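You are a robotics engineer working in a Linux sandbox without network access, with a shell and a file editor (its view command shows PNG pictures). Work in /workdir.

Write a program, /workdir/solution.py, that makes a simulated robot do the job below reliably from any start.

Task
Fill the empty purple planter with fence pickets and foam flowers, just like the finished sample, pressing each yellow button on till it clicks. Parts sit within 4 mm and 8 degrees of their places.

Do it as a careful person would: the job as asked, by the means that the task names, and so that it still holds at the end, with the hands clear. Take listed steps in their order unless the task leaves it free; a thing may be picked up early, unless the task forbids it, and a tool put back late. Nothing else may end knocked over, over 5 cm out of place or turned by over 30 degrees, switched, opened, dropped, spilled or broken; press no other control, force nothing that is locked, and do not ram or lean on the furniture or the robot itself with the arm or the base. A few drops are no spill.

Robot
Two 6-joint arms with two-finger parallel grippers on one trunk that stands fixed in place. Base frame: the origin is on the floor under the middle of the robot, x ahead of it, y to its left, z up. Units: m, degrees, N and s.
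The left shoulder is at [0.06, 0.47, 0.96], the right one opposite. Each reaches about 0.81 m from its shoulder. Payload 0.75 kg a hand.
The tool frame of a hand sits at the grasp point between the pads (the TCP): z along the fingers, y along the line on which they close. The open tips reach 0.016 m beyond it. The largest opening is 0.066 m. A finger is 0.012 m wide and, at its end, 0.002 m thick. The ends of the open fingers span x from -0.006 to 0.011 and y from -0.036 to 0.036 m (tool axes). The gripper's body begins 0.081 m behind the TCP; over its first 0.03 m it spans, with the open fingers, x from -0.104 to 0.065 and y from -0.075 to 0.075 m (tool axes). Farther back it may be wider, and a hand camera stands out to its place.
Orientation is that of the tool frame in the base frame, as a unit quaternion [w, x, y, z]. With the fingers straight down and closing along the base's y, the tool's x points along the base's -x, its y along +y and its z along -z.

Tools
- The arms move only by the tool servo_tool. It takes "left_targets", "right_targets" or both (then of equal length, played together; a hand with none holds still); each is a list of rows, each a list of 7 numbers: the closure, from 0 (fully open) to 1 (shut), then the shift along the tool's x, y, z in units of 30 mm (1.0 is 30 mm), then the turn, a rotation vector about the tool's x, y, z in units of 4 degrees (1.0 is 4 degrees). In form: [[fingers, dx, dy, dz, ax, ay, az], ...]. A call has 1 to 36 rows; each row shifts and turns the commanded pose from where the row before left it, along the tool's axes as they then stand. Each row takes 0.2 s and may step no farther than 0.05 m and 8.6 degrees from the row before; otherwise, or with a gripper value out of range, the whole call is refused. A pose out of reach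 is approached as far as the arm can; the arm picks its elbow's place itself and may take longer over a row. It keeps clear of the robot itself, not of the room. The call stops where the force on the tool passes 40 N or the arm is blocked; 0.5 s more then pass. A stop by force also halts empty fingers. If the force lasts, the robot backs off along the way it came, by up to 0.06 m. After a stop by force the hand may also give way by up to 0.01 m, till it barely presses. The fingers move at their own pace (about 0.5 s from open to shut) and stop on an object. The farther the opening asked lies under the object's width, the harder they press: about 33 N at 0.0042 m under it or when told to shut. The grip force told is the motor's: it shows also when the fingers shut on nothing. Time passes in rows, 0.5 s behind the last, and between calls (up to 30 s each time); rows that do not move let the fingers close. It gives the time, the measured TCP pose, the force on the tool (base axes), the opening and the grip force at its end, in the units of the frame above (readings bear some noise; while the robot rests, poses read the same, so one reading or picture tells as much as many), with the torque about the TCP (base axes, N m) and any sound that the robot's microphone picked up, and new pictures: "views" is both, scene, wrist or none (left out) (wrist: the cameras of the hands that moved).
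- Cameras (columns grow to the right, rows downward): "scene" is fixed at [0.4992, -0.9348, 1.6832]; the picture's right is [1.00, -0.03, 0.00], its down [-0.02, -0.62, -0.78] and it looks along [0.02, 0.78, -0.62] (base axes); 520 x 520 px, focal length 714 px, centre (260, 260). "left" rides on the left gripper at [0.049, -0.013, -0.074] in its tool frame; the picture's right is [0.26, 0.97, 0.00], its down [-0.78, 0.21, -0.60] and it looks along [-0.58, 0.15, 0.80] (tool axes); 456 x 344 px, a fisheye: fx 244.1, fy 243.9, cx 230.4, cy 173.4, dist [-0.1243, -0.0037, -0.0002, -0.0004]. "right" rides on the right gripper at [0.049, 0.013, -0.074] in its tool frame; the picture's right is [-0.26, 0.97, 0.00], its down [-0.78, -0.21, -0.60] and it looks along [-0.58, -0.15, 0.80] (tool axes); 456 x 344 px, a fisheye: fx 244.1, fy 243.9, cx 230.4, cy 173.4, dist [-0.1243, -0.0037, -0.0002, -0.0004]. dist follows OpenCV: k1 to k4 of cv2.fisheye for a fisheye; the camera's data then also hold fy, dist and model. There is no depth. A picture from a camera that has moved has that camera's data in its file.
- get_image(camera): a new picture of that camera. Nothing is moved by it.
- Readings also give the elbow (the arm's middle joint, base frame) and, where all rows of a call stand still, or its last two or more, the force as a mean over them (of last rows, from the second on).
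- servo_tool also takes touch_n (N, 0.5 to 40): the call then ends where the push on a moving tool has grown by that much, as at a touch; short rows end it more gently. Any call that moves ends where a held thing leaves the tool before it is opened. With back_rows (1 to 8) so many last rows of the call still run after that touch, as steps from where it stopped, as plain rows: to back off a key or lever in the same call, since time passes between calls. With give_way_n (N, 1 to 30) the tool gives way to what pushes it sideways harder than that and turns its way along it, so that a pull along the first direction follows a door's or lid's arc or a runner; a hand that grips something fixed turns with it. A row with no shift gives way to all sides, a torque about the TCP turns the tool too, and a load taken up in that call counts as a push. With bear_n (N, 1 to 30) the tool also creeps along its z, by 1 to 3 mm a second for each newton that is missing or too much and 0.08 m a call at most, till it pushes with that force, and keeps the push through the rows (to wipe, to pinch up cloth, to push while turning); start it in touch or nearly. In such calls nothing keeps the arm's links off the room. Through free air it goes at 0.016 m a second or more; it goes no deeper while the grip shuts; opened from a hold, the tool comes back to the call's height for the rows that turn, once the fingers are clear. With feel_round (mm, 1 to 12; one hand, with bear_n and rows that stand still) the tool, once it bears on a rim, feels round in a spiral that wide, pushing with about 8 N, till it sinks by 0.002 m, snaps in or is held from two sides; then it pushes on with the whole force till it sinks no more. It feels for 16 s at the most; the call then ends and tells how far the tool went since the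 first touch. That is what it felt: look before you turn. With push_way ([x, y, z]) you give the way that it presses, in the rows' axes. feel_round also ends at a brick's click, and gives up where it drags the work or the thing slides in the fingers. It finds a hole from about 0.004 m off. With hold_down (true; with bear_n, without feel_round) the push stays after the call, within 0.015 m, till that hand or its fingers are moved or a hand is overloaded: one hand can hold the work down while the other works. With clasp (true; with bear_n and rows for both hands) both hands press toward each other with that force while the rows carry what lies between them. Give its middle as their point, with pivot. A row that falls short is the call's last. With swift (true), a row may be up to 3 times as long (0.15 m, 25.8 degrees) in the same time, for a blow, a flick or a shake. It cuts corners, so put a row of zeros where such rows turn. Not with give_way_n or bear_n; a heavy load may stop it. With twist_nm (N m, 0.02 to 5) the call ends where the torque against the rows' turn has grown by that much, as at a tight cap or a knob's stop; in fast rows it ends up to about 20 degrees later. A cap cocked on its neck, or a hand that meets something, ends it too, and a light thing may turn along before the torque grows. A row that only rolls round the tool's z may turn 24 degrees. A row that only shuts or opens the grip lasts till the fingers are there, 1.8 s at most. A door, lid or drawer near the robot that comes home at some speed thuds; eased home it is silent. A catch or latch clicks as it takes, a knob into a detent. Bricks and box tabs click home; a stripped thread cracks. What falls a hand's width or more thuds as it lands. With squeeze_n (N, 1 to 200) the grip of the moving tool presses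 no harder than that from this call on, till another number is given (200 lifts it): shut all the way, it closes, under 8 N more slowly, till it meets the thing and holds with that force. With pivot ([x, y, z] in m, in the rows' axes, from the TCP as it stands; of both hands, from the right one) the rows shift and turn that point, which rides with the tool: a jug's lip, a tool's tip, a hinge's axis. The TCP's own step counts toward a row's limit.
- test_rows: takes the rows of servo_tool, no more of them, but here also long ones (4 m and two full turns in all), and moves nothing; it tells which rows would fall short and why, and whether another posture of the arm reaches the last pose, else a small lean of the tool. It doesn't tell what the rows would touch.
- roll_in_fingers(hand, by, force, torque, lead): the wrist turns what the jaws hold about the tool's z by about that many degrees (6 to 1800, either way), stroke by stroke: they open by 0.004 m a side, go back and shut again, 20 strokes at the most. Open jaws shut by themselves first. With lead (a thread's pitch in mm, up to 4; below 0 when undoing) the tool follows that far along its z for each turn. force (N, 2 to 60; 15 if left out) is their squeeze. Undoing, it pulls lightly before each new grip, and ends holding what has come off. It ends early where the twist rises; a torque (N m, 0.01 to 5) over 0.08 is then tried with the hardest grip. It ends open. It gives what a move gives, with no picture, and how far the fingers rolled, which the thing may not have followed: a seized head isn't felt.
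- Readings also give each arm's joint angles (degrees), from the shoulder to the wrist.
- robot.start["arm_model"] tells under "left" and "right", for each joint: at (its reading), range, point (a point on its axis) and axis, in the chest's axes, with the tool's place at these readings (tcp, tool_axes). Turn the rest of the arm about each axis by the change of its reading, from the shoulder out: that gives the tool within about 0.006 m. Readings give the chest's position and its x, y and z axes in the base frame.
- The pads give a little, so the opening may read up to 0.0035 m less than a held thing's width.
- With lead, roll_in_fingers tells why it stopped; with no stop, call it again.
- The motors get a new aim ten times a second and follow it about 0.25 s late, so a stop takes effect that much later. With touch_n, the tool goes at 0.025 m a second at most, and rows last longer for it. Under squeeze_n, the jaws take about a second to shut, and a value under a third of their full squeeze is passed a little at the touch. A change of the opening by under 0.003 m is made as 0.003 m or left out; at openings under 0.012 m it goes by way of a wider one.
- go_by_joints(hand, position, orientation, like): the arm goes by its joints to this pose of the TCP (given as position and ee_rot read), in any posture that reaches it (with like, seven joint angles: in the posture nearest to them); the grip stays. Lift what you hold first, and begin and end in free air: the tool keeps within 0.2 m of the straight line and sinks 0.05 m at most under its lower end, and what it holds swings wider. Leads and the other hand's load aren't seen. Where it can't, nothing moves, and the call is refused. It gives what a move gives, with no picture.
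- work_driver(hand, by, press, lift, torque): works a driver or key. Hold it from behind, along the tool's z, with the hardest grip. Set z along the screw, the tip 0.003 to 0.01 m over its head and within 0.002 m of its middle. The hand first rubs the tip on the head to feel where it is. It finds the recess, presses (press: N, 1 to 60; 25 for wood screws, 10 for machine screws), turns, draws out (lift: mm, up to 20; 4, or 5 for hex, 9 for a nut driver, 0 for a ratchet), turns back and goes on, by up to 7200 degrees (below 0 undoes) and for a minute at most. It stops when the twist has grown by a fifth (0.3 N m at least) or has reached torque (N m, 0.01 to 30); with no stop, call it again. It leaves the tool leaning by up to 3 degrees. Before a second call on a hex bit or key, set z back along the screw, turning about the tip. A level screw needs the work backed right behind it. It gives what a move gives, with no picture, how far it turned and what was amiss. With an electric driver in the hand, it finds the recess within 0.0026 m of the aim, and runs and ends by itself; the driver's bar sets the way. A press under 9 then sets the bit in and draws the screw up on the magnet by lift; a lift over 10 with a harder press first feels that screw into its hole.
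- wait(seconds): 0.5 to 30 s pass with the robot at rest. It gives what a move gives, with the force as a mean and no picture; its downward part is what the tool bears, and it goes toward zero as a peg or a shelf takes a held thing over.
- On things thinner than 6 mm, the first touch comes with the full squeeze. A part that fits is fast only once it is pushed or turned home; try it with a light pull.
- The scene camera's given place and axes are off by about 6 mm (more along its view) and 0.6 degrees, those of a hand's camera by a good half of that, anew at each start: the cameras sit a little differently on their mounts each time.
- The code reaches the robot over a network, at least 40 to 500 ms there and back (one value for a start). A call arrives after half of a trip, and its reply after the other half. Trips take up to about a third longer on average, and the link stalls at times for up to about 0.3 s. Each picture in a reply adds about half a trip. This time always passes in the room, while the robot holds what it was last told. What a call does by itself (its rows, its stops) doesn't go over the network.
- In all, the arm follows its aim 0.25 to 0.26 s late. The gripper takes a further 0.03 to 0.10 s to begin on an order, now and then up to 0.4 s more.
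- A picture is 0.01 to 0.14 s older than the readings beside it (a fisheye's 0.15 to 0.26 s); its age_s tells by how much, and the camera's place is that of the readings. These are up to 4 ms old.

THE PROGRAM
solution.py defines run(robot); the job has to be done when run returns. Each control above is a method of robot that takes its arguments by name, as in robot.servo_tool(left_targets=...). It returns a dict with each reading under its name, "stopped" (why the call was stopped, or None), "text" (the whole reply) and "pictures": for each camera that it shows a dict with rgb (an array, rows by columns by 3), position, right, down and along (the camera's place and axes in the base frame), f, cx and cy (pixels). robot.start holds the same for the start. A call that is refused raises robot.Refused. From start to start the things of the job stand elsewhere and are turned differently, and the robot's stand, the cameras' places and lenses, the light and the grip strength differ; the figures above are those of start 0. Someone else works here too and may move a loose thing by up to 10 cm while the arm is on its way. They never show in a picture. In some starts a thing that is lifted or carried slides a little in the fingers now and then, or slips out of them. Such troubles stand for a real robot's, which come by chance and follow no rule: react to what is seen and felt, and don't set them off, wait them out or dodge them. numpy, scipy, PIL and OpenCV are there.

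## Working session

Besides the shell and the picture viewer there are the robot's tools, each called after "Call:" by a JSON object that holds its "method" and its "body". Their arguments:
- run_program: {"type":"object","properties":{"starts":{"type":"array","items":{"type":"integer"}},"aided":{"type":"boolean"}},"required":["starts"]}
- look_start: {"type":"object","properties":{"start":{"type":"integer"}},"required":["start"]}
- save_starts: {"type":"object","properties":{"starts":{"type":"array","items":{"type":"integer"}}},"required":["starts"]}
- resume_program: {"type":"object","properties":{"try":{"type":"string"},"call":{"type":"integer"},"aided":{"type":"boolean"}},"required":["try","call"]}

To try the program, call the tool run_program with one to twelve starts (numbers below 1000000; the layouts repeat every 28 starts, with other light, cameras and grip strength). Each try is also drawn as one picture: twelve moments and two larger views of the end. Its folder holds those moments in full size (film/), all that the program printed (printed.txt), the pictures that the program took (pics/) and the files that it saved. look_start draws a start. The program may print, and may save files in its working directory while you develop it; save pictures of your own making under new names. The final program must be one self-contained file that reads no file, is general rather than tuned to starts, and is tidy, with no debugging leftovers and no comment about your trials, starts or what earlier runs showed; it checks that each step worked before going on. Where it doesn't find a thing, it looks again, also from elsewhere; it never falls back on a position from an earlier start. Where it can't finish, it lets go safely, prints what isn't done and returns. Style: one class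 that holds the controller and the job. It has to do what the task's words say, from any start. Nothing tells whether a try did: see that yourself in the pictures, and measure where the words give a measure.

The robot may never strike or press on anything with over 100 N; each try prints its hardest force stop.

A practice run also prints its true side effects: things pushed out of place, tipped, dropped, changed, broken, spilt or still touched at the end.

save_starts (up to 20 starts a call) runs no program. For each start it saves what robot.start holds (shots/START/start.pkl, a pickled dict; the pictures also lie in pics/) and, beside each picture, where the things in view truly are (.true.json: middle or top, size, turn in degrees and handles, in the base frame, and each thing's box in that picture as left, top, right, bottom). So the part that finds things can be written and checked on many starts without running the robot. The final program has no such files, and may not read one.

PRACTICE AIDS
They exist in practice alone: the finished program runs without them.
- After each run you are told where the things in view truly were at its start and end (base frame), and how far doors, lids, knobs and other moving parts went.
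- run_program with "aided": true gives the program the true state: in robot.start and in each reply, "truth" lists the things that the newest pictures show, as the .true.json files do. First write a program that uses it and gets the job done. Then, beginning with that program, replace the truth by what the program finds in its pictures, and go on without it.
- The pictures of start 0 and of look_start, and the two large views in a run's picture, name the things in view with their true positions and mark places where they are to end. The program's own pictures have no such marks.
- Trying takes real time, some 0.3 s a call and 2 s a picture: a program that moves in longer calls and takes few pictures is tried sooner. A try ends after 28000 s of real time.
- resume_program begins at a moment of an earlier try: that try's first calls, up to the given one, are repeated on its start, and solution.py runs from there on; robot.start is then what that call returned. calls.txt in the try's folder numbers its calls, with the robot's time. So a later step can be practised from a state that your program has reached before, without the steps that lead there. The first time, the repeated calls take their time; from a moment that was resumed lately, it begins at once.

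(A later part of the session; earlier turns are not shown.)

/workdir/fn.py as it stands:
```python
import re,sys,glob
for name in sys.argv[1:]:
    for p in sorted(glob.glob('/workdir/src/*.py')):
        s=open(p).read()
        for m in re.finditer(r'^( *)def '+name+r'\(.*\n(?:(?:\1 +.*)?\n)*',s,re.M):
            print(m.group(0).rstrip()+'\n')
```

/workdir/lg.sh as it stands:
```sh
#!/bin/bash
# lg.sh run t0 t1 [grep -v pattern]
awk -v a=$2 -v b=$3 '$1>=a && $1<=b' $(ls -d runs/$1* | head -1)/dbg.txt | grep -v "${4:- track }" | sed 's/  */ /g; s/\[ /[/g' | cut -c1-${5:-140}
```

View /workdir/v/a.png

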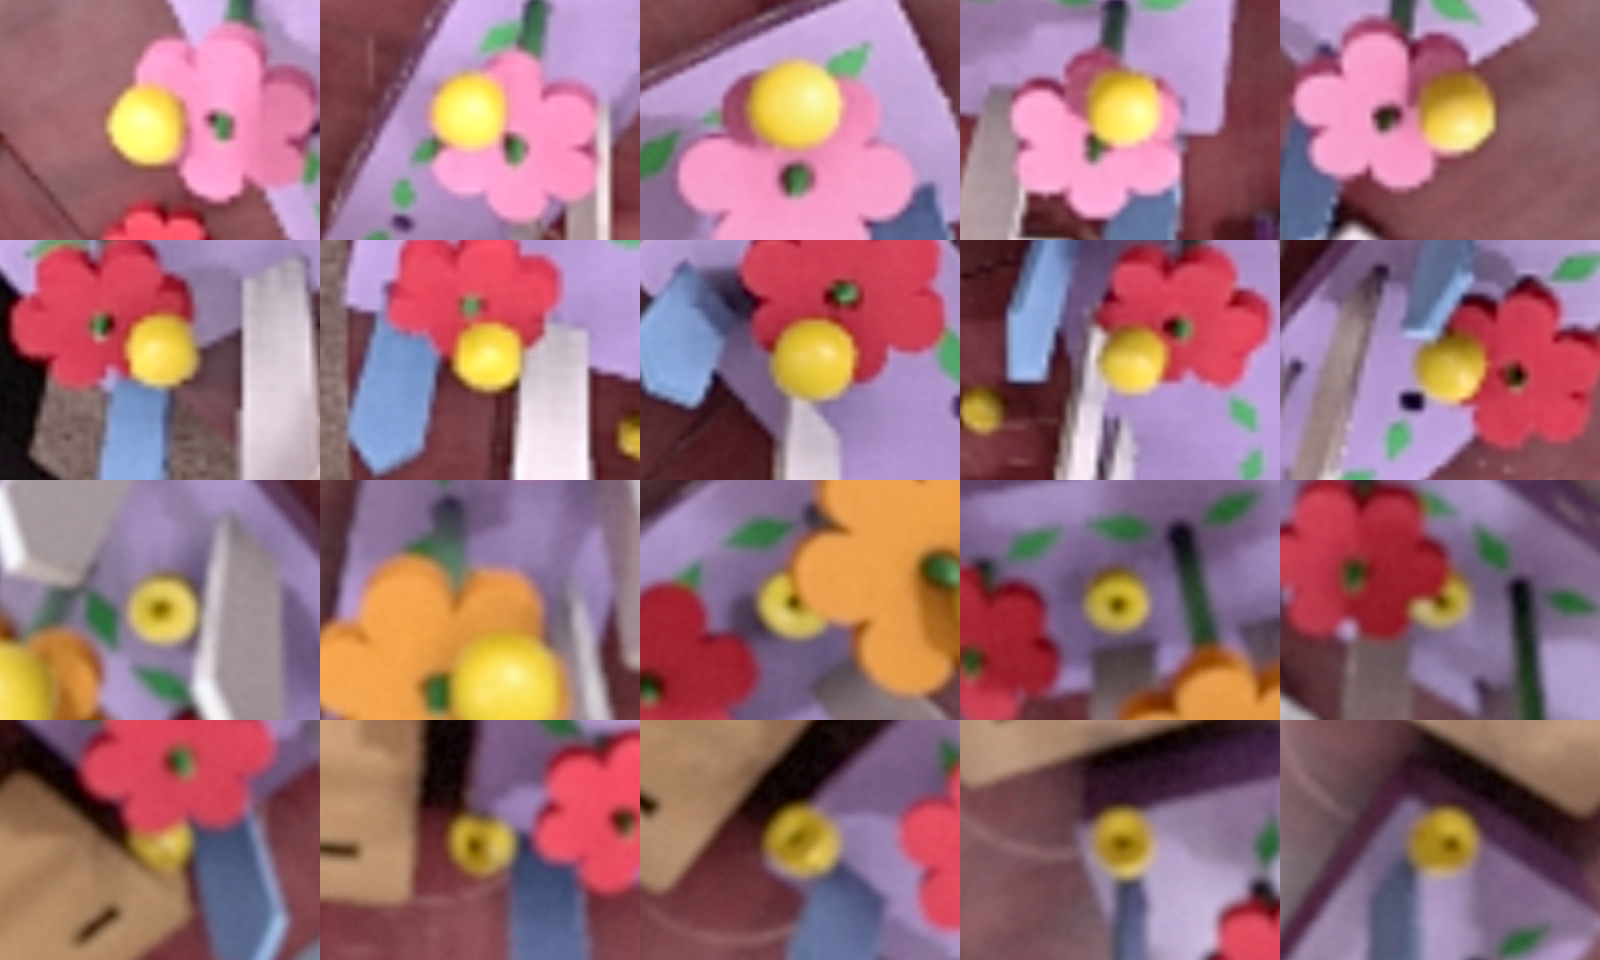

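```bash
cd /workdir && python3 fn.py pin_lookouts look_at lookout | cut -c1-170; grep -n "is_there" src/*.py | cut -c1-150; ./lg.sh 038_start251 1384 1446 "track" | cut -c1-150 | head -60
```

```text
    def pin_lookouts(self, hand, over, tip):
        """Tool poses from which the camera sees a pin past the held part."""
        part, camera = self.arms[hand].held, self.arms[hand].mount[:3, 3]
        if part.kind == "button":
            yield over(22)
        start = self.ascent(hand, over(30))[-1]
        level = unit(start[:3, 0] * (1, 1, 0))
        for height, back in product((0, 20, 45), (0, -15, -30, 30, 50, 70)):
            pose = shifted(start, back * level + height * UP)
            view = Record(pose=pose @ self.arms[hand].mount)
            outline, = silhouettes(view, [apply(pose @ part.pose, np.vstack(pieces_of(part.kind)))])
            x, _, z = apply(invert(pose), tip - 20 * UP) - camera
            if (x < 0.03 * z and np.isfinite(posture_cost(joints_for(hand, pose)))
                    and not covered(view, outline, tip - np.outer((0, PIN), UP), 0.035).any()):
                yield pose

    def look_at(self, hand, point, turn=0.0, needed=None, height=235, back=25):
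        """A view of a point from well above, with the hand turned that many degrees off the arm's line."""
        heading = np.arctan2(*(point - SHOULDERS[hand])[1::-1]) + turn * DEG
        rotation = tool_rotation(heading, 0)
        pose = frame(rotation, (*(point + back * rotation[:, 0])[:2], TABLE + height))
        self.travel(hand, self.ascent(hand, within_reach(hand, pose, point))[-1])
        return self.picture(hand, needed)

    def lookout(self, hand, goal, point):
        """A pose at the safe height over a tool pose, drawn back till the camera sees a point."""
        pose = self.ascent(hand, goal)[-1]
        x, _, z = apply(invert(pose), point) - self.arms[hand].mount[:3, 3]
        level = np.linalg.norm(pose[:2, 0])
        back = np.clip((x + 0.12 * z) / max(level - 0.12 * abs(pose[2, 0]), 0.4), 0, 120)
        return shifted(pose, back * unit(pose[:3, 0] * (1, 1, 0)))

src/50_skills.py:103:    def is_there(self, hand, part):
src/50_skills.py:414:                if not self.is_there(hand, goal.below.part):
src/50_skills.py:485:            if not self.is_there(hand, part):
src/99_run.py:23:                if not any([self.locate(view, goal.part) for view in views]) and not self.is_there(hand, goal.part):
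1384 locate 824 button *0.57/37/0.0 0.61/38/0.0 [-1.3 1.6 -0.31 -1.75 -1.3 -0.65]
1384 PLAN bbu-55:R42/17=53 tst+0:R25/4=11 obl+0:L0/42=11
1398 locate 828 button *0.86/14/0.7 0.86/14/0.7 [0.12 2.58 -0.6 -0.18 -0.13 0.41]
1402 locate 830 button *0.90/30/1.0 0.90/30/1.0 [1.87 1.21 0.19 1.84 0.37 0.19]
1408 locate 835 button *0.82/34/1.0 0.82/34/1.0 [-1.27 -0.38 2.51 1.69 3.51 -0.58]
1411 at grasp 0.34
1413 opening 15.1
1414 locate 840 button held *0.45/11/1.0 0.55/11/1.0 0.38/13/1.0 [-0.09 -0.21 -0.49 0. 0. -0. ]
1414 spin 9 1.82
1420 locate 842 button held 0.21/29/0.3 *0.41/27/0.1 0.41/27/0.1 [0.31 -0.43 1.32 0.01 0. -0. ]
1424 spin 9 1.82
1424 spin 9 1.82
1428 locate 846 button held 0.31/26/0.0 *0.50/28/0.2 0.50/28/0.2 [0.23 -0.29 -0.4 0. 0. 0. ]
1428 locate 846 pink blossom *0.67/98/0.0 0.66/98/0.0 [-1.6 1.93 1.49 -7.4 -9.15 1.49]
1428 pin 0.46 26 [-0.64 -1.51 -0.12] [-3.61 2.93 0.56]
1432 locate 848 button held *0.39/28/0.1 0.33/27/0.0 0.33/27/0.0 [-0. 0. 0.05 -0. -0. 0. ]
1434 locate 851 button held *0.36/28/0.0 0.36/28/0.0 0.36/28/0.0 [0. 0. 0.1 -0. -0. 0. ]
1434 attempt 0 0.8
1436 probe [0.3 1.06 4.97] off 0.47 step 2.0 force 0.9 [5.3 8.2 1.6]
1437 probe [-0.47 0.3 2.95] off 0.64 step 2.0 force 0.0 [5.1 9.3 1.9]
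1438 probe [-0.26 0.13 2.65] off 0.45 step 0.0 force 0.0 [1.4 2.6 2.4]
1439 probe [-0.1 0.61 2.76] off 0.38 step 0.0 force 0.0 [0. 0.9 2.8]
1440 probe [-0.03 0.12 0.37] off 0.09 step 2.0 force 0.0 [-9.3 -19.2 1.1]
1442 probe [0.25 1.37 0.58] off 1.31 step 2.0 force 1.5 [-8.1 -16.8 2.6]
1443 probe [0. 1.27 0.18] off 1.24 step 2.0 force 2.6 [9. 18.9 3.4]
1443 contact [0. 1.27 0.28]
1444 locate 860 button held *0.36/28/0.1 0.36/28/0.1 0.36/28/0.1 [-0. 0. 0.05 -0. -0. 0. ]
1444 SETBACK the button doesn't go on
1444 NOTE set free [330.75 -67.92 782.3 ] 35.0 6.99
```

```bash
cd /workdir && wc -l src/*.py && grep -n "HOOK" src/*.py
```

```text
   745 src/00_head.py
   268 src/10_class.py
   212 src/20_motion.py
   278 src/30_see.py
   184 src/40_plan.py
   549 src/50_skills.py
    86 src/99_run.py
  2322 total
src/50_skills.py:416:            if part.kind == "button" and not hasattr(goal, "dropped"):  #DBG HOOK
src/50_skills.py:417:                goal.dropped = True  #DBG HOOK
src/50_skills.py:418:                self.glide(hand, shifted(self.tool(hand), np.r_[np.random.uniform(-14, 14, 2), 0]))  #DBG HOOK
src/50_skills.py:419:                self.say("NOTE DROP")  #DBG HOOK
src/50_skills.py:420:                self.grip(hand, 26)  #DBG HOOK
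src/50_skills.py:421:                raise self.lose(part)  #DBG HOOK
```

```bash
cd /workdir && cat src/00_head.py src/10_class.py
```

```text
"""Fills the empty planter with pickets and flowers so that it matches the sample.

Lengths are in millimetres and angles in radians; poses are 4 x 4 matrices.
"""
from functools import lru_cache
from itertools import islice, permutations, product
from types import SimpleNamespace as Record

import cv2
import numpy as np
from scipy.ndimage import gaussian_filter, gaussian_filter1d, map_coordinates
from scipy.spatial.transform import Rotation
import pickle, time, traceback  #DBG

DEG = np.pi / 180
UP = np.array([0.0, 0.0, 1.0])
HANDS = ("left", "right")

# The arms.
SHOULDERS = {"left": np.array([60.0, 470, 960]), "right": np.array([60.0, -470, 960])}
JOINT_SIGNS = {"left": np.array([-1, 1, 1, -1, 1, -1]), "right": np.ones(6)}
UPPER_ARM, ELBOW_KINK = np.hypot(300, 60), np.arctan2(60, 300)
FOREARM, WRIST_TO_TCP = 300.0, 199.7
JOINT_LOW = np.array([-150, -95, 28, -120, 18, -166]) * DEG
JOINT_HIGH = np.array([150, 66.5, 165, 120, 120, 166]) * DEG
JOINT_ENDS = np.array([[-173, -102, 17, -173, -103, -173], [173, 69.3, 176, 173, 125, 173]]) * DEG
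FRICTION_LAG = np.array([0.17, 1.22, 0.5, 0.2, 0.3, 0.28]) * DEG
FRICTION_SAMPLES = FRICTION_LAG + np.outer([-1.3, -0.5, 0, 0.5, 1.3], [0.05, 0.16, 0.14, 0.08, 0.1, 0.08]) * DEG
SHOULDER_STIFFNESS = 5300 / DEG  # N mm per radian
FULL_OPENING = 66.0

# The outline of a finger in the tool frame, with y counted from its gripping face.
FINGER_TIP = np.array([[8.8, 0.66, 17.4], [-1.1, 0.17, 16.3]])
FINGER_FAR, FINGER_NEAR = np.array([-17.2, 4.5, -30]), np.array([13.9, 11.7, -8])
FINGER_ROOT = np.array([[x, y, -52] for x in (-25, 28) for y in (5, 30)])
PAD_X, TIP_Z = 3.9, 16.5

# The hand's bulky parts as boxes in the tool frame: the rail, two cameras and the wrist.
HAND_BOXES = np.array([[(-22, -75, -98), (22, 75, -70)], [(40, -23, -95), (66, 23, -66)],
                       [(-104, -25, -135), (-50, 25, -81)], [(-35, -35, -235), (35, 35, -98)]], float)
HAND_CORNERS = np.array([corner for box in HAND_BOXES for corner in product(*box.T)])

# The things of the job. A rack's frame is in the middle of its top, a part's at its foot.
TABLE = 760.0
SAFE_HEIGHT = TABLE + 158
RACKS = {
    "planter": Record(size=(180, 70, 36), colour="lavender", hole_y=-12, slot_y=24, hole_depth=24, slot_depth=24),
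    "holder": Record(size=(190, 80, 22), colour="wood", hole_y=-22, slot_y=20, hole_depth=19, slot_depth=16),
}
HOLE_X, SLOT_X = (-55, 0, 55), (-67.5, -22.5, 22.5, 67.5)
LEAF = np.array([(6.1, -14.0), (10.4, -19.5), (13, -21.4), (24.9, -20.8), (17.8, -13.7), (15, -12.3)])
PICKETS = {"short picket": (100, "blue"), "tall picket": (125, "white")}
STEMS = {"short stem": (73, "green"), "medium stem": (95, "green"), "tall stem": (120, "green")}
BLOSSOMS = {"red blossom": (8, "red"), "orange blossom": (8, "orange"), "pink blossom": (8, "pink")}
STICKS = {**PICKETS, **STEMS}
PARTS = {**STICKS, **BLOSSOMS, "button": (12, "yellow"), "pin": (7, "green")}
PIN, BLOSSOM_WIDTH = 15, 42
WORK_AREA, MAP_STEP = ((150, 700), (-450, 680)), 2

BLUR = 0.4  # by about so many pixels the edges of a thin part may all seem shifted outward or inward
PLANTER_WARMTH = 0.935  # red over blue on its top in neutral light

# Colour classes: ranges of hue, saturation and value.
COLOURS = {
    "lavender": ((246, 326), (0.14, 0.7), (0.1, 2)),
    "wood": ((15, 42), (0.2, 0.9), (0.1, 2)),
    "green": ((52, 162), (0.16, 2), (0.04, 2)),
    "blue": ((198, 245), (0.14, 0.8), (0.1, 2)),
    "white": ((-175, 185), (-1, 0.34), (0.22, 2)),
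    "red": ((-16, 9), (0.63, 2), (0.42, 2)),
    "orange": ((14, 37), (0.48, 2), (0.55, 2)),
    "pink": ((-46, -12), (0.33, 0.68), (0.58, 2)),
    "yellow": ((34, 68), (0.45, 2), (0.2, 2)),
    "dark": ((-175, 185), (-1, 2), (-1, 0.2)),
    "dull": ((-175, 185), (-1, 0.3), (-1, 0.55)),
    "glare": ((-175, 185), (-1, 0.22), (0.8, 2)),
}
FADING = {"planter": 1, "short picket": 45, **dict.fromkeys(STEMS, 18)}  # up to these heights the colour may fade


# ---------------------------------------------------------------- geometry

def unit(vectors):
    return vectors / np.maximum(np.linalg.norm(vectors, axis=-1, keepdims=True), 1e-12)


def spin(vector):
    return Rotation.from_rotvec(vector).as_matrix()


def about(axis, angles):
    """Rotation matrices about the axis with that number."""
    angles = np.asarray(angles, float)
    first, second = (axis + 1) % 3, (axis + 2) % 3
    matrix = np.zeros(angles.shape + (3, 3))
    matrix[..., axis, axis] = 1
    matrix[..., first, first] = matrix[..., second, second] = np.cos(angles)
    matrix[..., second, first] = np.sin(angles)
    matrix[..., first, second] = -np.sin(angles)
    return matrix


def frame(rotation=np.eye(3), origin=(0, 0, 0)):
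    origin = np.asarray(origin, float)
    pose = np.zeros(np.broadcast_shapes(rotation.shape[:-2], origin.shape[:-1]) + (4, 4))
    pose[..., :3, :3], pose[..., :3, 3], pose[..., 3, 3] = rotation, origin, 1
    return pose


def flat_pose(x, y, z, yaw):
    return frame(about(2, yaw), np.stack(np.broadcast_arrays(x, y, z), -1))


def invert(pose):
    rotation = np.swapaxes(pose[..., :3, :3], -1, -2)
    return frame(rotation, -np.einsum("...ij,...j->...i", rotation, pose[..., :3, 3]))


def apply(pose, points):
    return np.asarray(points, float) @ np.swapaxes(pose[..., :3, :3], -1, -2) + (
        pose[:3, 3] if pose.ndim == 2 else pose[..., None, :3, 3])


def shifted(pose, shift):
    return frame(pose[..., :3, :3], pose[..., :3, 3] + shift)


def nudged(pose, twist):
    """The pose shifted and turned about its own origin, both along its parent's axes."""
    return frame(spin(twist[3:]) @ pose[:3, :3], pose[:3, 3] + twist[:3])


def twist_between(start, end):
    turn = Rotation.from_matrix(end[:3, :3] @ start[:3, :3].T).as_rotvec()
    return np.r_[end[:3, 3] - start[:3, 3], turn]


def yaw_of(pose):
    return np.arctan2(pose[1, 0], pose[0, 0])


def turned(pose, turn, pivot):
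    """The pose turned about a point by a rotation vector (or by each of several)."""
    rotation = spin(turn)
    return frame(rotation, pivot - rotation @ pivot) @ pose


def tool_rotation(heading, tilt):
    """Fingers down, leaning by tilt toward heading, with the camera on the lower side."""
    return about(2, heading) @ about(1, -np.asarray(tilt, float)) @ np.diag([-1.0, 1, -1])


def spread(shift, turn, axes=np.eye(3), lever=(0, 0, 0)):
    """A pose's covariance from standard deviations (mm, degrees) along the given axes.

    The lever leads from the point that the pose turns about to its origin."""
    root = np.kron(np.eye(2), axes) * np.r_[np.ones(3) * shift, np.ones(3) * turn * DEG]
    root[:3] += np.cross(root[3:].T, lever).T
    return root @ root.T


# ---------------------------------------------------------------- kinematics

PARKING = {"left": frame(tool_rotation(0.25, 0), (340, 545, 1080)), "right": frame(tool_rotation(-0.25, 0), (340, -545, 1080))}


def arm_chain(hand, joints):
    """The elbow, the wrist, the tool's pose and the six joint axes."""
    joints = np.asarray(joints, float)
    waist = about(2, joints[..., 0])
    elbow = SHOULDERS[hand] + (waist @ about(1, joints[..., 1] + ELBOW_KINK))[..., 2] * UPPER_ARM
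    forearm = waist @ about(1, joints[..., 1] + joints[..., 2])
    wrist = elbow + forearm[..., 2] * FOREARM
    rolled = forearm @ about(2, joints[..., 3])
    tool = rolled @ about(1, joints[..., 4]) @ about(2, joints[..., 5])
    axes = [waist[..., 2], waist[..., 1], waist[..., 1], forearm[..., 2], rolled[..., 1], tool[..., 2]]
    return elbow, wrist, frame(tool, wrist + tool[..., 2] * WRIST_TO_TCP), axes


def tool_pose(hand, joints):
    return arm_chain(hand, joints)[2]


def joints_for(hand, pose):
    """The joint angles for a tool pose; out of reach the elbow comes out straight."""
    rotation = pose[..., :3, :3]
    x, y, z = np.moveaxis(pose[..., :3, 3] - rotation[..., 2] * WRIST_TO_TCP - SHOULDERS[hand], -1, 0)
    waist, radius = np.arctan2(y, x), np.hypot(x, y)
    cosine = np.clip((radius ** 2 + z ** 2 - UPPER_ARM ** 2 - FOREARM ** 2) / (2 * UPPER_ARM * FOREARM), -1, 1)
    bend = np.arccos(cosine)
    lean = np.arctan2(radius, z) - np.arctan2(FOREARM * np.sin(bend), UPPER_ARM + FOREARM * cosine)
    rest = np.swapaxes(about(2, waist) @ about(1, lean + bend), -1, -2) @ rotation
    return np.stack([waist, lean - ELBOW_KINK, bend + ELBOW_KINK, np.arctan2(rest[..., 1, 2], rest[..., 0, 2]),
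                     np.arccos(np.clip(rest[..., 2, 2], -1, 1)), np.arctan2(rest[..., 2, 1], -rest[..., 2, 0])], -1)


def arm_jacobian(hand, joints, point):
    """How a point that rides with the tool shifts and turns with each joint."""
    elbow, wrist, _, axes = arm_chain(hand, joints)
    pivots = np.array([SHOULDERS[hand], SHOULDERS[hand], elbow, wrist, wrist, wrist])
    return np.c_[np.cross(axes, point - pivots), axes].T


def gravity_lead(hand, joints):
    """By how much the command has to lead the joints to bear the arm's weight."""
    reach = np.linalg.norm((arm_chain(hand, joints)[1] - SHOULDERS[hand])[:2]) / 100 - 5
    return np.array([0, min(-0.8 - 0.36 * reach, -0.3), max(0.28 + 0.25 * reach, 0.1), 0, 0, 0]) * DEG


# ---------------------------------------------------------------- shapes

def ring(radius, z, centre=(0, 0), count=20):
    angles = np.arange(count) * 2 * np.pi / count
    return np.c_[centre[0] + radius * np.cos(angles), centre[1] + radius * np.sin(angles), np.full(count, z)]


def lathe(*profile, centre=(0, 0)):
    return np.vstack([ring(radius, z, centre) for radius, z in profile])


def petal_centres():
    return ring(15, 0, count=6)[:, [1, 0]]


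@lru_cache(None)
def pieces_of(kind, sunk=0):
    """The convex pieces of a thing, as corner points, without the part that is sunk in a rack."""
    if kind in RACKS:
        length, width, height = RACKS[kind].size
        return [np.array([(a * (length / 2 - x), b * (width / 2 - y), z) for a, b in product((-1, 1), repeat=2)
                          for x, y in ((0, 3), (0.9, 0.9), (3, 0)) for z in (0, -height)])]
    top = PARTS[kind][0]
    if kind in PICKETS:
        outline = [(-10, sunk), (10, sunk), (10, top - 11), (0, top), (-10, top - 11)]
        return [np.array([(x, y, z) for x, z in outline for y in (-2, 2)], float)]
    if kind in STEMS:
        collar = top - PIN
        return [lathe((4, sunk), (4, collar - 6.5)), lathe((4, collar - 6.5), (8, collar - 1), (8, collar)),
                lathe((2, collar), (2, top - 3), (0.8, top))]
    if kind == "pin":  # as far as it stands out of a blossom
        return [lathe((2, 0), (2, top - 3), (0.8, top))]
    if kind in BLOSSOMS:
        return [lathe((8, 0), (8, top), centre=centre) for centre in petal_centres()] + [lathe((13, 0), (13, top))]
    return [lathe((7, 0), (8.5, 1.5), (8.5, 7.5), (7.3, 10), (5, 11.6), (2, top))]


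@lru_cache(None)
def markings_of(kind):
    """Outlines on a thing's top; they have its colour to their right when seen from above."""
    if kind in BLOSSOMS:
        arcs = [centre + 8 * np.c_[np.cos(angles), np.sin(angles)] for centre in petal_centres()
                for angles in [np.arctan2(*centre[::-1]) + np.linspace(96, -96, 11) * DEG]]
        return [ring(2.9, PARTS[kind][0]), np.c_[np.vstack(arcs), np.full(66, PARTS[kind][0])]]
    if kind not in RACKS:
        return []
    leaf, rack = np.c_[LEAF, np.zeros(len(LEAF))], RACKS[kind]
    slot = np.array([(-10.6, -2.6, 0), (10.6, -2.6, 0), (10.6, 2.6, 0), (-10.6, 2.6, 0)])
    leaves = [side + (x, 0, 0) for x in HOLE_X for side in (leaf, leaf[::-1] * (-1, 1, 1))]
    return ([ring(4.6, 0, (x, rack.hole_y)) for x in HOLE_X] + [slot + (x, rack.slot_y, 0) for x in SLOT_X]
            + (leaves if kind == "planter" else []))


def spins_of(kind):
    """The turns about its own axis after which a part looks the same."""
    count = 2 if kind in PICKETS else 6 if kind in BLOSSOMS else 24
    return frame(about(2, np.arange(count) * 2 * np.pi / count))


def lying_pose(kind, x, y, yaw):
    """The pose of a part on the table; a stick lies with its middle there and its top toward yaw."""
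    if kind not in STICKS:
        return flat_pose(x, y, TABLE, yaw)
    length = PARTS[kind][0]
    rise, height = (4 / (length - PIN), 4) if kind in STEMS else (0, 2)
    rotation = about(2, yaw + np.pi / 2) @ about(0, np.pi / 2 - rise)
    return frame(rotation, np.array([x, y, TABLE + height]) - rotation[:, 2] * (length / 2, length / 2, 0))


def button_poses(point):
    """The poses in which a button may rest on a point: upright, on its back and on its side."""
    rotations = [np.eye(3), about(1, np.pi), *(about(2, yaw * DEG) @ about(1, np.pi / 2) for yaw in range(0, 360, 15))]
    return [frame(rotation, point + (6 if abs(rotation[2, 2]) > 0.5 else 8.5) * UP - 6 * rotation[:, 2]) for rotation in rotations]


def is_propped(kind, pose):
    """Whether a loose part lies otherwise than flat on the table."""
    return pose[2, 3] > TABLE + 7 or abs(pose[2, 2] - (kind not in STICKS)) > 0.09


def is_upright(pose):
    return pose[2, 2] > 0.9


# ---------------------------------------------------------------- grasps and room for the hand

def grasp(heading, tilt, pad, height, width, cost):
    """A grasp in a part's frame that puts a point of the pads on the part's axis, at that height."""
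    rotation = tool_rotation(heading * DEG, tilt * DEG)
    pad = np.array([pad[0], 0.0, pad[1]])
    return Record(pose=frame(rotation, height * UP - rotation @ pad), pad=pad, width=width,
                  opening=max(width + 13, 24 * (width == 8)), cost=cost + 1.2 * (min(abs(tilt), 80) / 35) ** 2)


def tip_grasp(heading, tilt, lowest, width, cost=0.0):
    """A grasp with the very ends of the fingers, which reach down to that height."""
    sine, cosine = np.sin(tilt * DEG), np.cos(tilt * DEG)
    return grasp(heading, tilt, (PAD_X + 2 * sine, 12), lowest + 5.3 * cosine + (5.6 - 2 * sine) * sine, width, cost)


@lru_cache(None)
def grasps_of(kind):
    top, grasps = PARTS[kind][0], []
    for tilt in (0, 10, 18, 25, 31, 36, 42, 48, 56):
        sine, cosine = np.sin(tilt * DEG), np.cos(tilt * DEG)
        seen = 48 / max(sine - 0.06 * cosine, 0.1)  # held any higher, the foot is out of the picture
        if kind in PICKETS:
            grasps += [grasp(0, tilt, (PAD_X, 9), min(top - 22, seen), 4, 9.0),
                       grasp(90, tilt, (PAD_X, 9), min(top - 25, seen), 20, 0.0)]
        elif kind in STEMS:
            grasps.append(tip_grasp(0, tilt, top - PIN + 1.5, 4))
            height = min(top - PIN - (12 + 8 * cosine + 2.7 * sine) / max(sine - 0.34 * cosine, 0.1), seen)
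            if height > 42:  # the shaft, with the collar behind the fingers
                grasps.append(grasp(0, tilt, (PAD_X, 9), height, 8, 0.5))
        elif tilt < 45:
            grasps.append(tip_grasp(90, tilt, 1.2, BLOSSOM_WIDTH) if kind in BLOSSOMS else tip_grasp(0, tilt, 1.3, 17))
    if kind in STICKS:  # for a stick that has fallen
        heading, width, height = (90, 20, 56) if kind in PICKETS else (0, 8, min(56, top - PIN - 33))
< truncated lines 328-741 >
...), scores.max(1), points[0, 0, 0] + seeds * step
    while scores.max() > 0.12:
        index = np.argmax(scores)
        yield frame(rotations[best[index]], middles[index])
        scores[np.linalg.norm(middles - middles[index], axis=1) < max(half, 20)] = 0


class Setback(Exception):
    """A step didn't work; the job goes on from what is seen then."""


class PlanterJob:
    """The controller and the job."""

    # Where the estimated quantities sit in the state vector.
    OFFSETS = {"left": slice(0, 6), "right": slice(6, 12)}
    PLAY = {"left": slice(12, 18), "right": slice(18, 24)}
    MOUNT = {"left": slice(24, 30), "right": slice(30, 36), "scene": slice(36, 42)}
    PLACE = {"planter": slice(42, 45), "holder": slice(45, 48), "sample": slice(48, 51)}
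    PLAY_SPREAD = np.array([0.04, 0.06, 0.06, 0.12, 0.12, 0.12]) * DEG

    def __init__(self, robot):
        self.robot = robot
        self.state = np.zeros(51)
        self.cov = np.diag(np.r_[np.full(12, 2 * DEG), self.PLAY_SPREAD, self.PLAY_SPREAD,
                                 [4.0] * 3, [0.35 * DEG] * 3, [4.0] * 3, [0.35 * DEG] * 3,
                                 [8.0] * 3, [0.7 * DEG] * 3, [60, 60, 1] * 3] ** 2)
        self.racks, self.arms, self.parts, self.goals, self.ghosts = {}, {}, [], [], []
        self.gains = {camera: np.ones(3, np.float32) for camera in self.MOUNT}
        self.area, self.clicks = None, 0
        self.log = []  #DBG
        self.clock = 0  #DBG
        for hand in HANDS:
            pose = self.read_pose(robot.start, hand)
            mount = invert(pose) @ self.given_pose(robot.start["pictures"][hand])
            self.arms[hand] = Record(joints=None, command=pose, mount=mount, closure=0.0, held=None, grasp=None, sighted=False,
                                     bias=np.zeros(6), middle=np.zeros(6), sense=np.zeros(6), parked=False, adrift=False)
        self.absorb_readings(robot.start)

    def say(self, *words):  #DBG
        with open("dbg.txt", "a") as out:  #DBG
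            print("%.0f" % self.clock, *[np.round(w, 2) if isinstance(w, (np.ndarray, float)) else w for w in words], file=out)  #DBG

    # ------------------------------------------------------------ readings

    @staticmethod
    def read_pose(reply, hand):
        rotation = Rotation.from_quat(np.roll(reply[hand + "_ee_rot"], -1)).as_matrix()
        return frame(rotation, np.array(reply[hand + "_position"]) * 1000)

    @staticmethod
    def given_pose(picture):
        left, _, right = np.linalg.svd(np.array([picture["right"], picture["down"], picture["along"]], float).T)
        return frame(left @ right, np.array(picture["position"]) * 1000)

    def absorb_readings(self, reply):
        """Takes over a reply's readings; the play of a joint that has moved is unknown again."""
        self.clock = reply["t"]  #DBG
        for hand, arm in self.arms.items():
            joints = np.delete(reply[hand + "_joint angles"], 2) * DEG * JOINT_SIGNS[hand]
            pose = tool_pose(hand, joints)
            weights = np.r_[[10.0] * 3, [1e3] * 3]
            system = np.vstack([arm_jacobian(hand, joints, pose[:3, 3]) * weights[:, None], np.eye(6) * 2e3])
            misfit = np.r_[twist_between(pose, self.read_pose(reply, hand)) * weights, np.zeros(6)]
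            joints = joints + np.linalg.lstsq(system, misfit, rcond=None)[0]
            if arm.joints is not None:
                play, kept = self.PLAY[hand], np.exp(-abs(joints - arm.joints) / (3 * DEG))
                self.state[play] *= kept
                self.cov[play] *= kept[:, None]
                self.cov[:, play] *= kept
                self.cov[play, play] += np.diag((1 - kept ** 2) * self.PLAY_SPREAD ** 2)
            arm.joints, arm.opening = joints, reply[hand + "_opening"] * 1000
            arm.force = np.array(reply.get(hand + "_mean force", reply[hand + "_force"]))

    def joint_errors(self, hand):
        return self.state[self.OFFSETS[hand]] + self.state[self.PLAY[hand]]

    def true_joints(self, hand):
        return self.arms[hand].joints + self.joint_errors(hand)

    def tool(self, hand):
        return tool_pose(hand, self.true_joints(hand))

    def pose_of(self, thing):
        """A rack's or part's pose in the base frame; a part rides with its hand, rack or stem."""
        if thing.kind in RACKS:
            x, y, yaw = self.state[thing.place]
            return flat_pose(x, y, TABLE + RACKS[thing.kind].size[2], yaw)
        return self.carrier_pose(thing.carrier) @ thing.pose

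    def carrier_pose(self, carrier):
        return np.eye(4) if carrier is None else self.tool(carrier) if carrier in HANDS else self.pose_of(carrier)

    def set_pose(self, part, pose, carrier):
        part.carrier, part.pose = carrier, invert(self.carrier_pose(carrier)) @ pose

    # ------------------------------------------------------------ calibration

    def make_view(self, camera, picture):
        view = Record(camera=camera, rgb=picture["rgb"] * self.gains[camera], maps={}, tracked={},
                      gains=self.gains[camera], given=self.given_pose(picture),
                      focal=np.array([picture["f"], picture.get("fy", picture["f"])]),
                      centre=np.array([picture["cx"], picture["cy"]]),
                      dist=picture["dist"] if picture.get("model") == "fisheye" else None)
        if camera in HANDS:
            view.joints, view.opening = self.arms[camera].joints, self.arms[camera].opening
        self.place_camera(view)
        return view

    def place_camera(self, view):
        correction = self.state[self.MOUNT[view.camera]]
        if view.camera in HANDS:
            view.tool = tool_pose(view.camera, view.joints + self.joint_errors(view.camera))
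            view.pose = view.tool @ nudged(self.arms[view.camera].mount, correction)
            view.fingers = silhouettes(view, [apply(view.tool, piece) for piece in finger_pieces(view.opening)])
        else:
            view.tool, view.pose, view.fingers = np.eye(4), nudged(view.given, correction), []

    def balance(self, view):
        """Takes the colour cast out of a camera's pictures, judging by the planter's top."""
        pixels = project(view, apply(self.pose_of(self.racks["planter"]), grid(80, 28, 0, step=4)))
        colours = sample(view.rgb, pixels)
        colours = colours[in_picture(view, pixels) & (likeness(colours, "lavender") > 0.5) & (colours.max(1) < 250)]
        if len(colours) > 60:
            change = np.median(colours[:, 0] / colours[:, 2] / PLANTER_WARMTH) ** np.float32([-0.4, 0, 0.4])
            view.gains = self.gains[view.camera] = view.gains * change
            view.rgb, view.maps = view.rgb * change, {}

    def sensitivity(self, view, rack):
        """A rack's pose (or with None the fingers') and how it seems to move with the state."""
        pose = view.tool if rack is None else self.pose_of(rack)
        axes, lever = view.tool[:3, :3], pose[:3, 3] - view.pose[:3, 3]
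        jacobian = np.zeros((6, len(self.state)))
        jacobian[:, self.MOUNT[view.camera]] = -np.block([[axes, np.cross(axes.T, lever).T], [0 * axes, axes]])
        if rack is not None:
            jacobian[:, rack.place] = np.eye(6)[:, [0, 1, 5]]
            if view.camera in HANDS:
                joints = view.joints + self.joint_errors(view.camera)
                moves = -arm_jacobian(view.camera, joints, pose[:3, 3])
                jacobian[:, self.OFFSETS[view.camera]] = jacobian[:, self.PLAY[view.camera]] = moves
        return pose, jacobian

    def learn(self, view, rack, fit, prior):
        """An iterated Kalman update by a fitted pose; False if that contradicts what is known."""
        seen, axes, before = invert(view.pose) @ fit.pose, view.pose[:3, :3], self.state.copy()
        noise = np.linalg.inv(fit.information + np.linalg.inv(prior) / 4) + spread(0.15, 0.08)
        distance = np.linalg.norm(seen[:3, 3])
        noise[:3, :3] += np.outer(axes @ seen[:3, 3], axes @ seen[:3, 3]) * (0.0015 + 6e-6 * distance) ** 2
        for _ in range(4):
            pose, jacobian = self.sensitivity(view, rack)
            surprise = twist_between(pose, view.pose @ seen) + jacobian @ (self.state - before)
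            inverse = np.linalg.inv(jacobian @ self.cov @ jacobian.T + noise)
            gain = self.cov @ jacobian.T @ inverse
            self.state = before + gain @ surprise
            self.place_camera(view)
        fit.chi, fit.surprise = surprise @ inverse @ surprise, surprise  #DBG
        if surprise @ inverse @ surprise > 45:
            self.state = before
            self.place_camera(view)
            return False
        self.cov -= gain @ jacobian @ self.cov
        self.cov = (self.cov + self.cov.T) / 2
        return True

    def loosen(self, rack, shift, turn):
        """Allows for a rack having moved by about that many millimetres and degrees."""
        self.cov[rack.place, rack.place] += np.diag([shift, shift, turn * DEG]) ** 2

    def expectation(self, view, rack):
        """A rack's expected pose and a generous covariance for fitting it."""
        pose, jacobian = self.sensitivity(view, rack)
        return pose, 4 * jacobian @ self.cov @ jacobian.T + spread(2, 1)

    def calibrate_mount(self, view):
        """Finds where a hand's camera truly sits from the fingers in its picture.

        How dark they look varies, so they are fitted at several exposures, of which two have to agree."""
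        pose, prior = self.expectation(view, None)
        fits = []
        for gain in np.float32([0.7, 0.5, 1]):
            dimmed, start = Record(**{**vars(view), "rgb": gain * view.rgb, "maps": {}}), pose
            for shifts in (grid(12, 12, 14, step=2), grid(2, 2, 2, step=1)):
                start = best_shift(dimmed, "fingers", start, shifts @ pose[:3, :3].T).pose
            fits.append(fit_edges(dimmed, "fingers", start, prior, expected=pose))
        best, *others = sorted(fits, key=lambda fit: -fit.share)
        self.say("  fingers", view.camera, *["%.2f %s" % (f.share, np.round(apply(invert(pose), f.pose[:3, 3]), 1)) for f in fits])  #DBG
        if best.share > 0.8 and any(np.linalg.norm(fit.pose[:3, 3] - best.pose[:3, 3]) < 1.2 for fit in others):
            self.learn(view, None, best, prior)

    def screens(self, view, *left_out, racks=False):
        """The outlines of the things that may hide something else in a view."""
        things = [part for part in self.parts if part.pose is not None] + racks * list(self.racks.values())
        pieces = []
        for thing in things:
            if not any(thing is other for other in left_out):
                pose = self.pose_of(thing)
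                pieces += [apply(pose, piece) for piece in pieces_of(thing.kind, getattr(thing, "sunk", 0))]
        pieces = [piece for piece in pieces if in_picture(view, project(view, piece), -30).any()]
        return silhouettes(view, pieces) + view.fingers

    def track(self, view, rack):
        """Refines the calibration and a rack's place; None if the view shows too little of the rack."""
        pose, prior = self.expectation(view, rack)
        corners = apply(pose, pieces_of(rack.kind)[0])
        ray = pose[:3, 3] - view.pose[:3, 3]
        if in_picture(view, project(view, corners)).mean() < 0.2 or -unit(ray)[2] < 0.38:
            return None
        if np.trace(prior[:3, :3]) > 22 ** 2:
            return False
        fit = fit_edges(view, rack.kind, pose, prior, self.screens(view), reaches=(7, 4, 3, 2))
        self.last_fit = fit  #DBG
        if fit.count < 40:
            return None
        if fit.share < (0.7 if self.goals or rack.name == "planter" else 0.58):  # unknown things hide edges
            return False
        if self.learn(view, rack, fit, prior):
            return True
        self.loosen(rack, 4, 2)
        return self.learn(view, rack, fit, prior)

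    def rack_candidates(self, view, rack, near=None):
        """Fits a rack to each likely patch of its colour that is no other rack, the best fit first."""
        kind, prior = rack.kind, spread((20, 20, 20 if view.camera in HANDS else 8), (3, 3, 15))
        screens = self.screens(view, rack, *[part for part in self.parts if part.carrier not in HANDS], racks=True)
        fits = []
        for x, y, yaw, _ in islice(sightings([view], [screens], kind, 0.25), 4):
            if near is not None and np.linalg.norm(near[:2] - (x, y)) > 170:
                continue
            flips = []
            for flip in (0, np.pi):
                tries = [best_shift(view, kind, flat_pose(x, y, TABLE + RACKS[kind].size[2], turn),
                                    grid(28, 20, 0, step=4) @ about(2, turn).T, screens)
                         for turn in yaw + flip + np.arange(-12, 13, 4) * DEG]
                start = max(tries, key=lambda found: found.score).pose
                flips.append(fit_edges(view, kind, start, prior, screens, reaches=(7, 5, 3, 2, 2)))
            fits.append(max(flips, key=lambda fit: fit.share))
            fits[-1].prior = prior
        for other in self.racks.values():
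            if other is not rack:
                fits = [fit for fit in fits if gaps_to_rack(apply(fit.pose, grid(75, 25, 0, step=25) - 20 * UP),
                                                            other.kind, self.pose_of(other)).min() > 0]
        return sorted((fit for fit in fits if fit.count >= 50), key=lambda fit: -fit.share)

    def adopt(self, view, rack, fit):
        """Takes a fit for a rack, wherever that was believed to be."""
        state, cov = self.state.copy(), self.cov.copy()
        self.state[rack.place] = *fit.pose[:2, 3], yaw_of(fit.pose)
        self.cov[rack.place] = self.cov[:, rack.place] = 0
        self.loosen(rack, 60, 30)
        if self.learn(view, rack, fit, fit.prior):
            return True
        self.state, self.cov = state, cov
        self.place_camera(view)
        return False

    def refind(self, view, rack):
        """Looks for a rack around the place where it was expected."""
        pose = self.pose_of(rack)
        fits = [fit for fit in self.rack_candidates(view, rack, pose[:3, 3])
                if np.linalg.norm(fit.pose[:2, 3] - pose[:2, 3]) < 150 and fit.pose[:2, 0] @ pose[:2, 0] > 0.3]
        for fit in fits[:1]:
            if fit.share > 0.85 and self.learn(view, rack, fit, fit.prior):
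                return True
            state = self.state.copy()
            self.state[rack.place] = *fit.pose[:2, 3], yaw_of(fit.pose)
            screens = self.screens(view)
            self.state = state
            again = fit_edges(view, rack.kind, fit.pose, fit.prior, screens, reaches=(3, 2, 2))
            again.prior = fit.prior
            self.say("  refind", fit.share, again.share, again.count, again.pose[:3, 3] - pose[:3, 3])  #DBG
            if again.share > 0.75 and again.count >= 40:
                return self.learn(view, rack, again, fit.prior) or self.adopt(view, rack, again)
        return False
```

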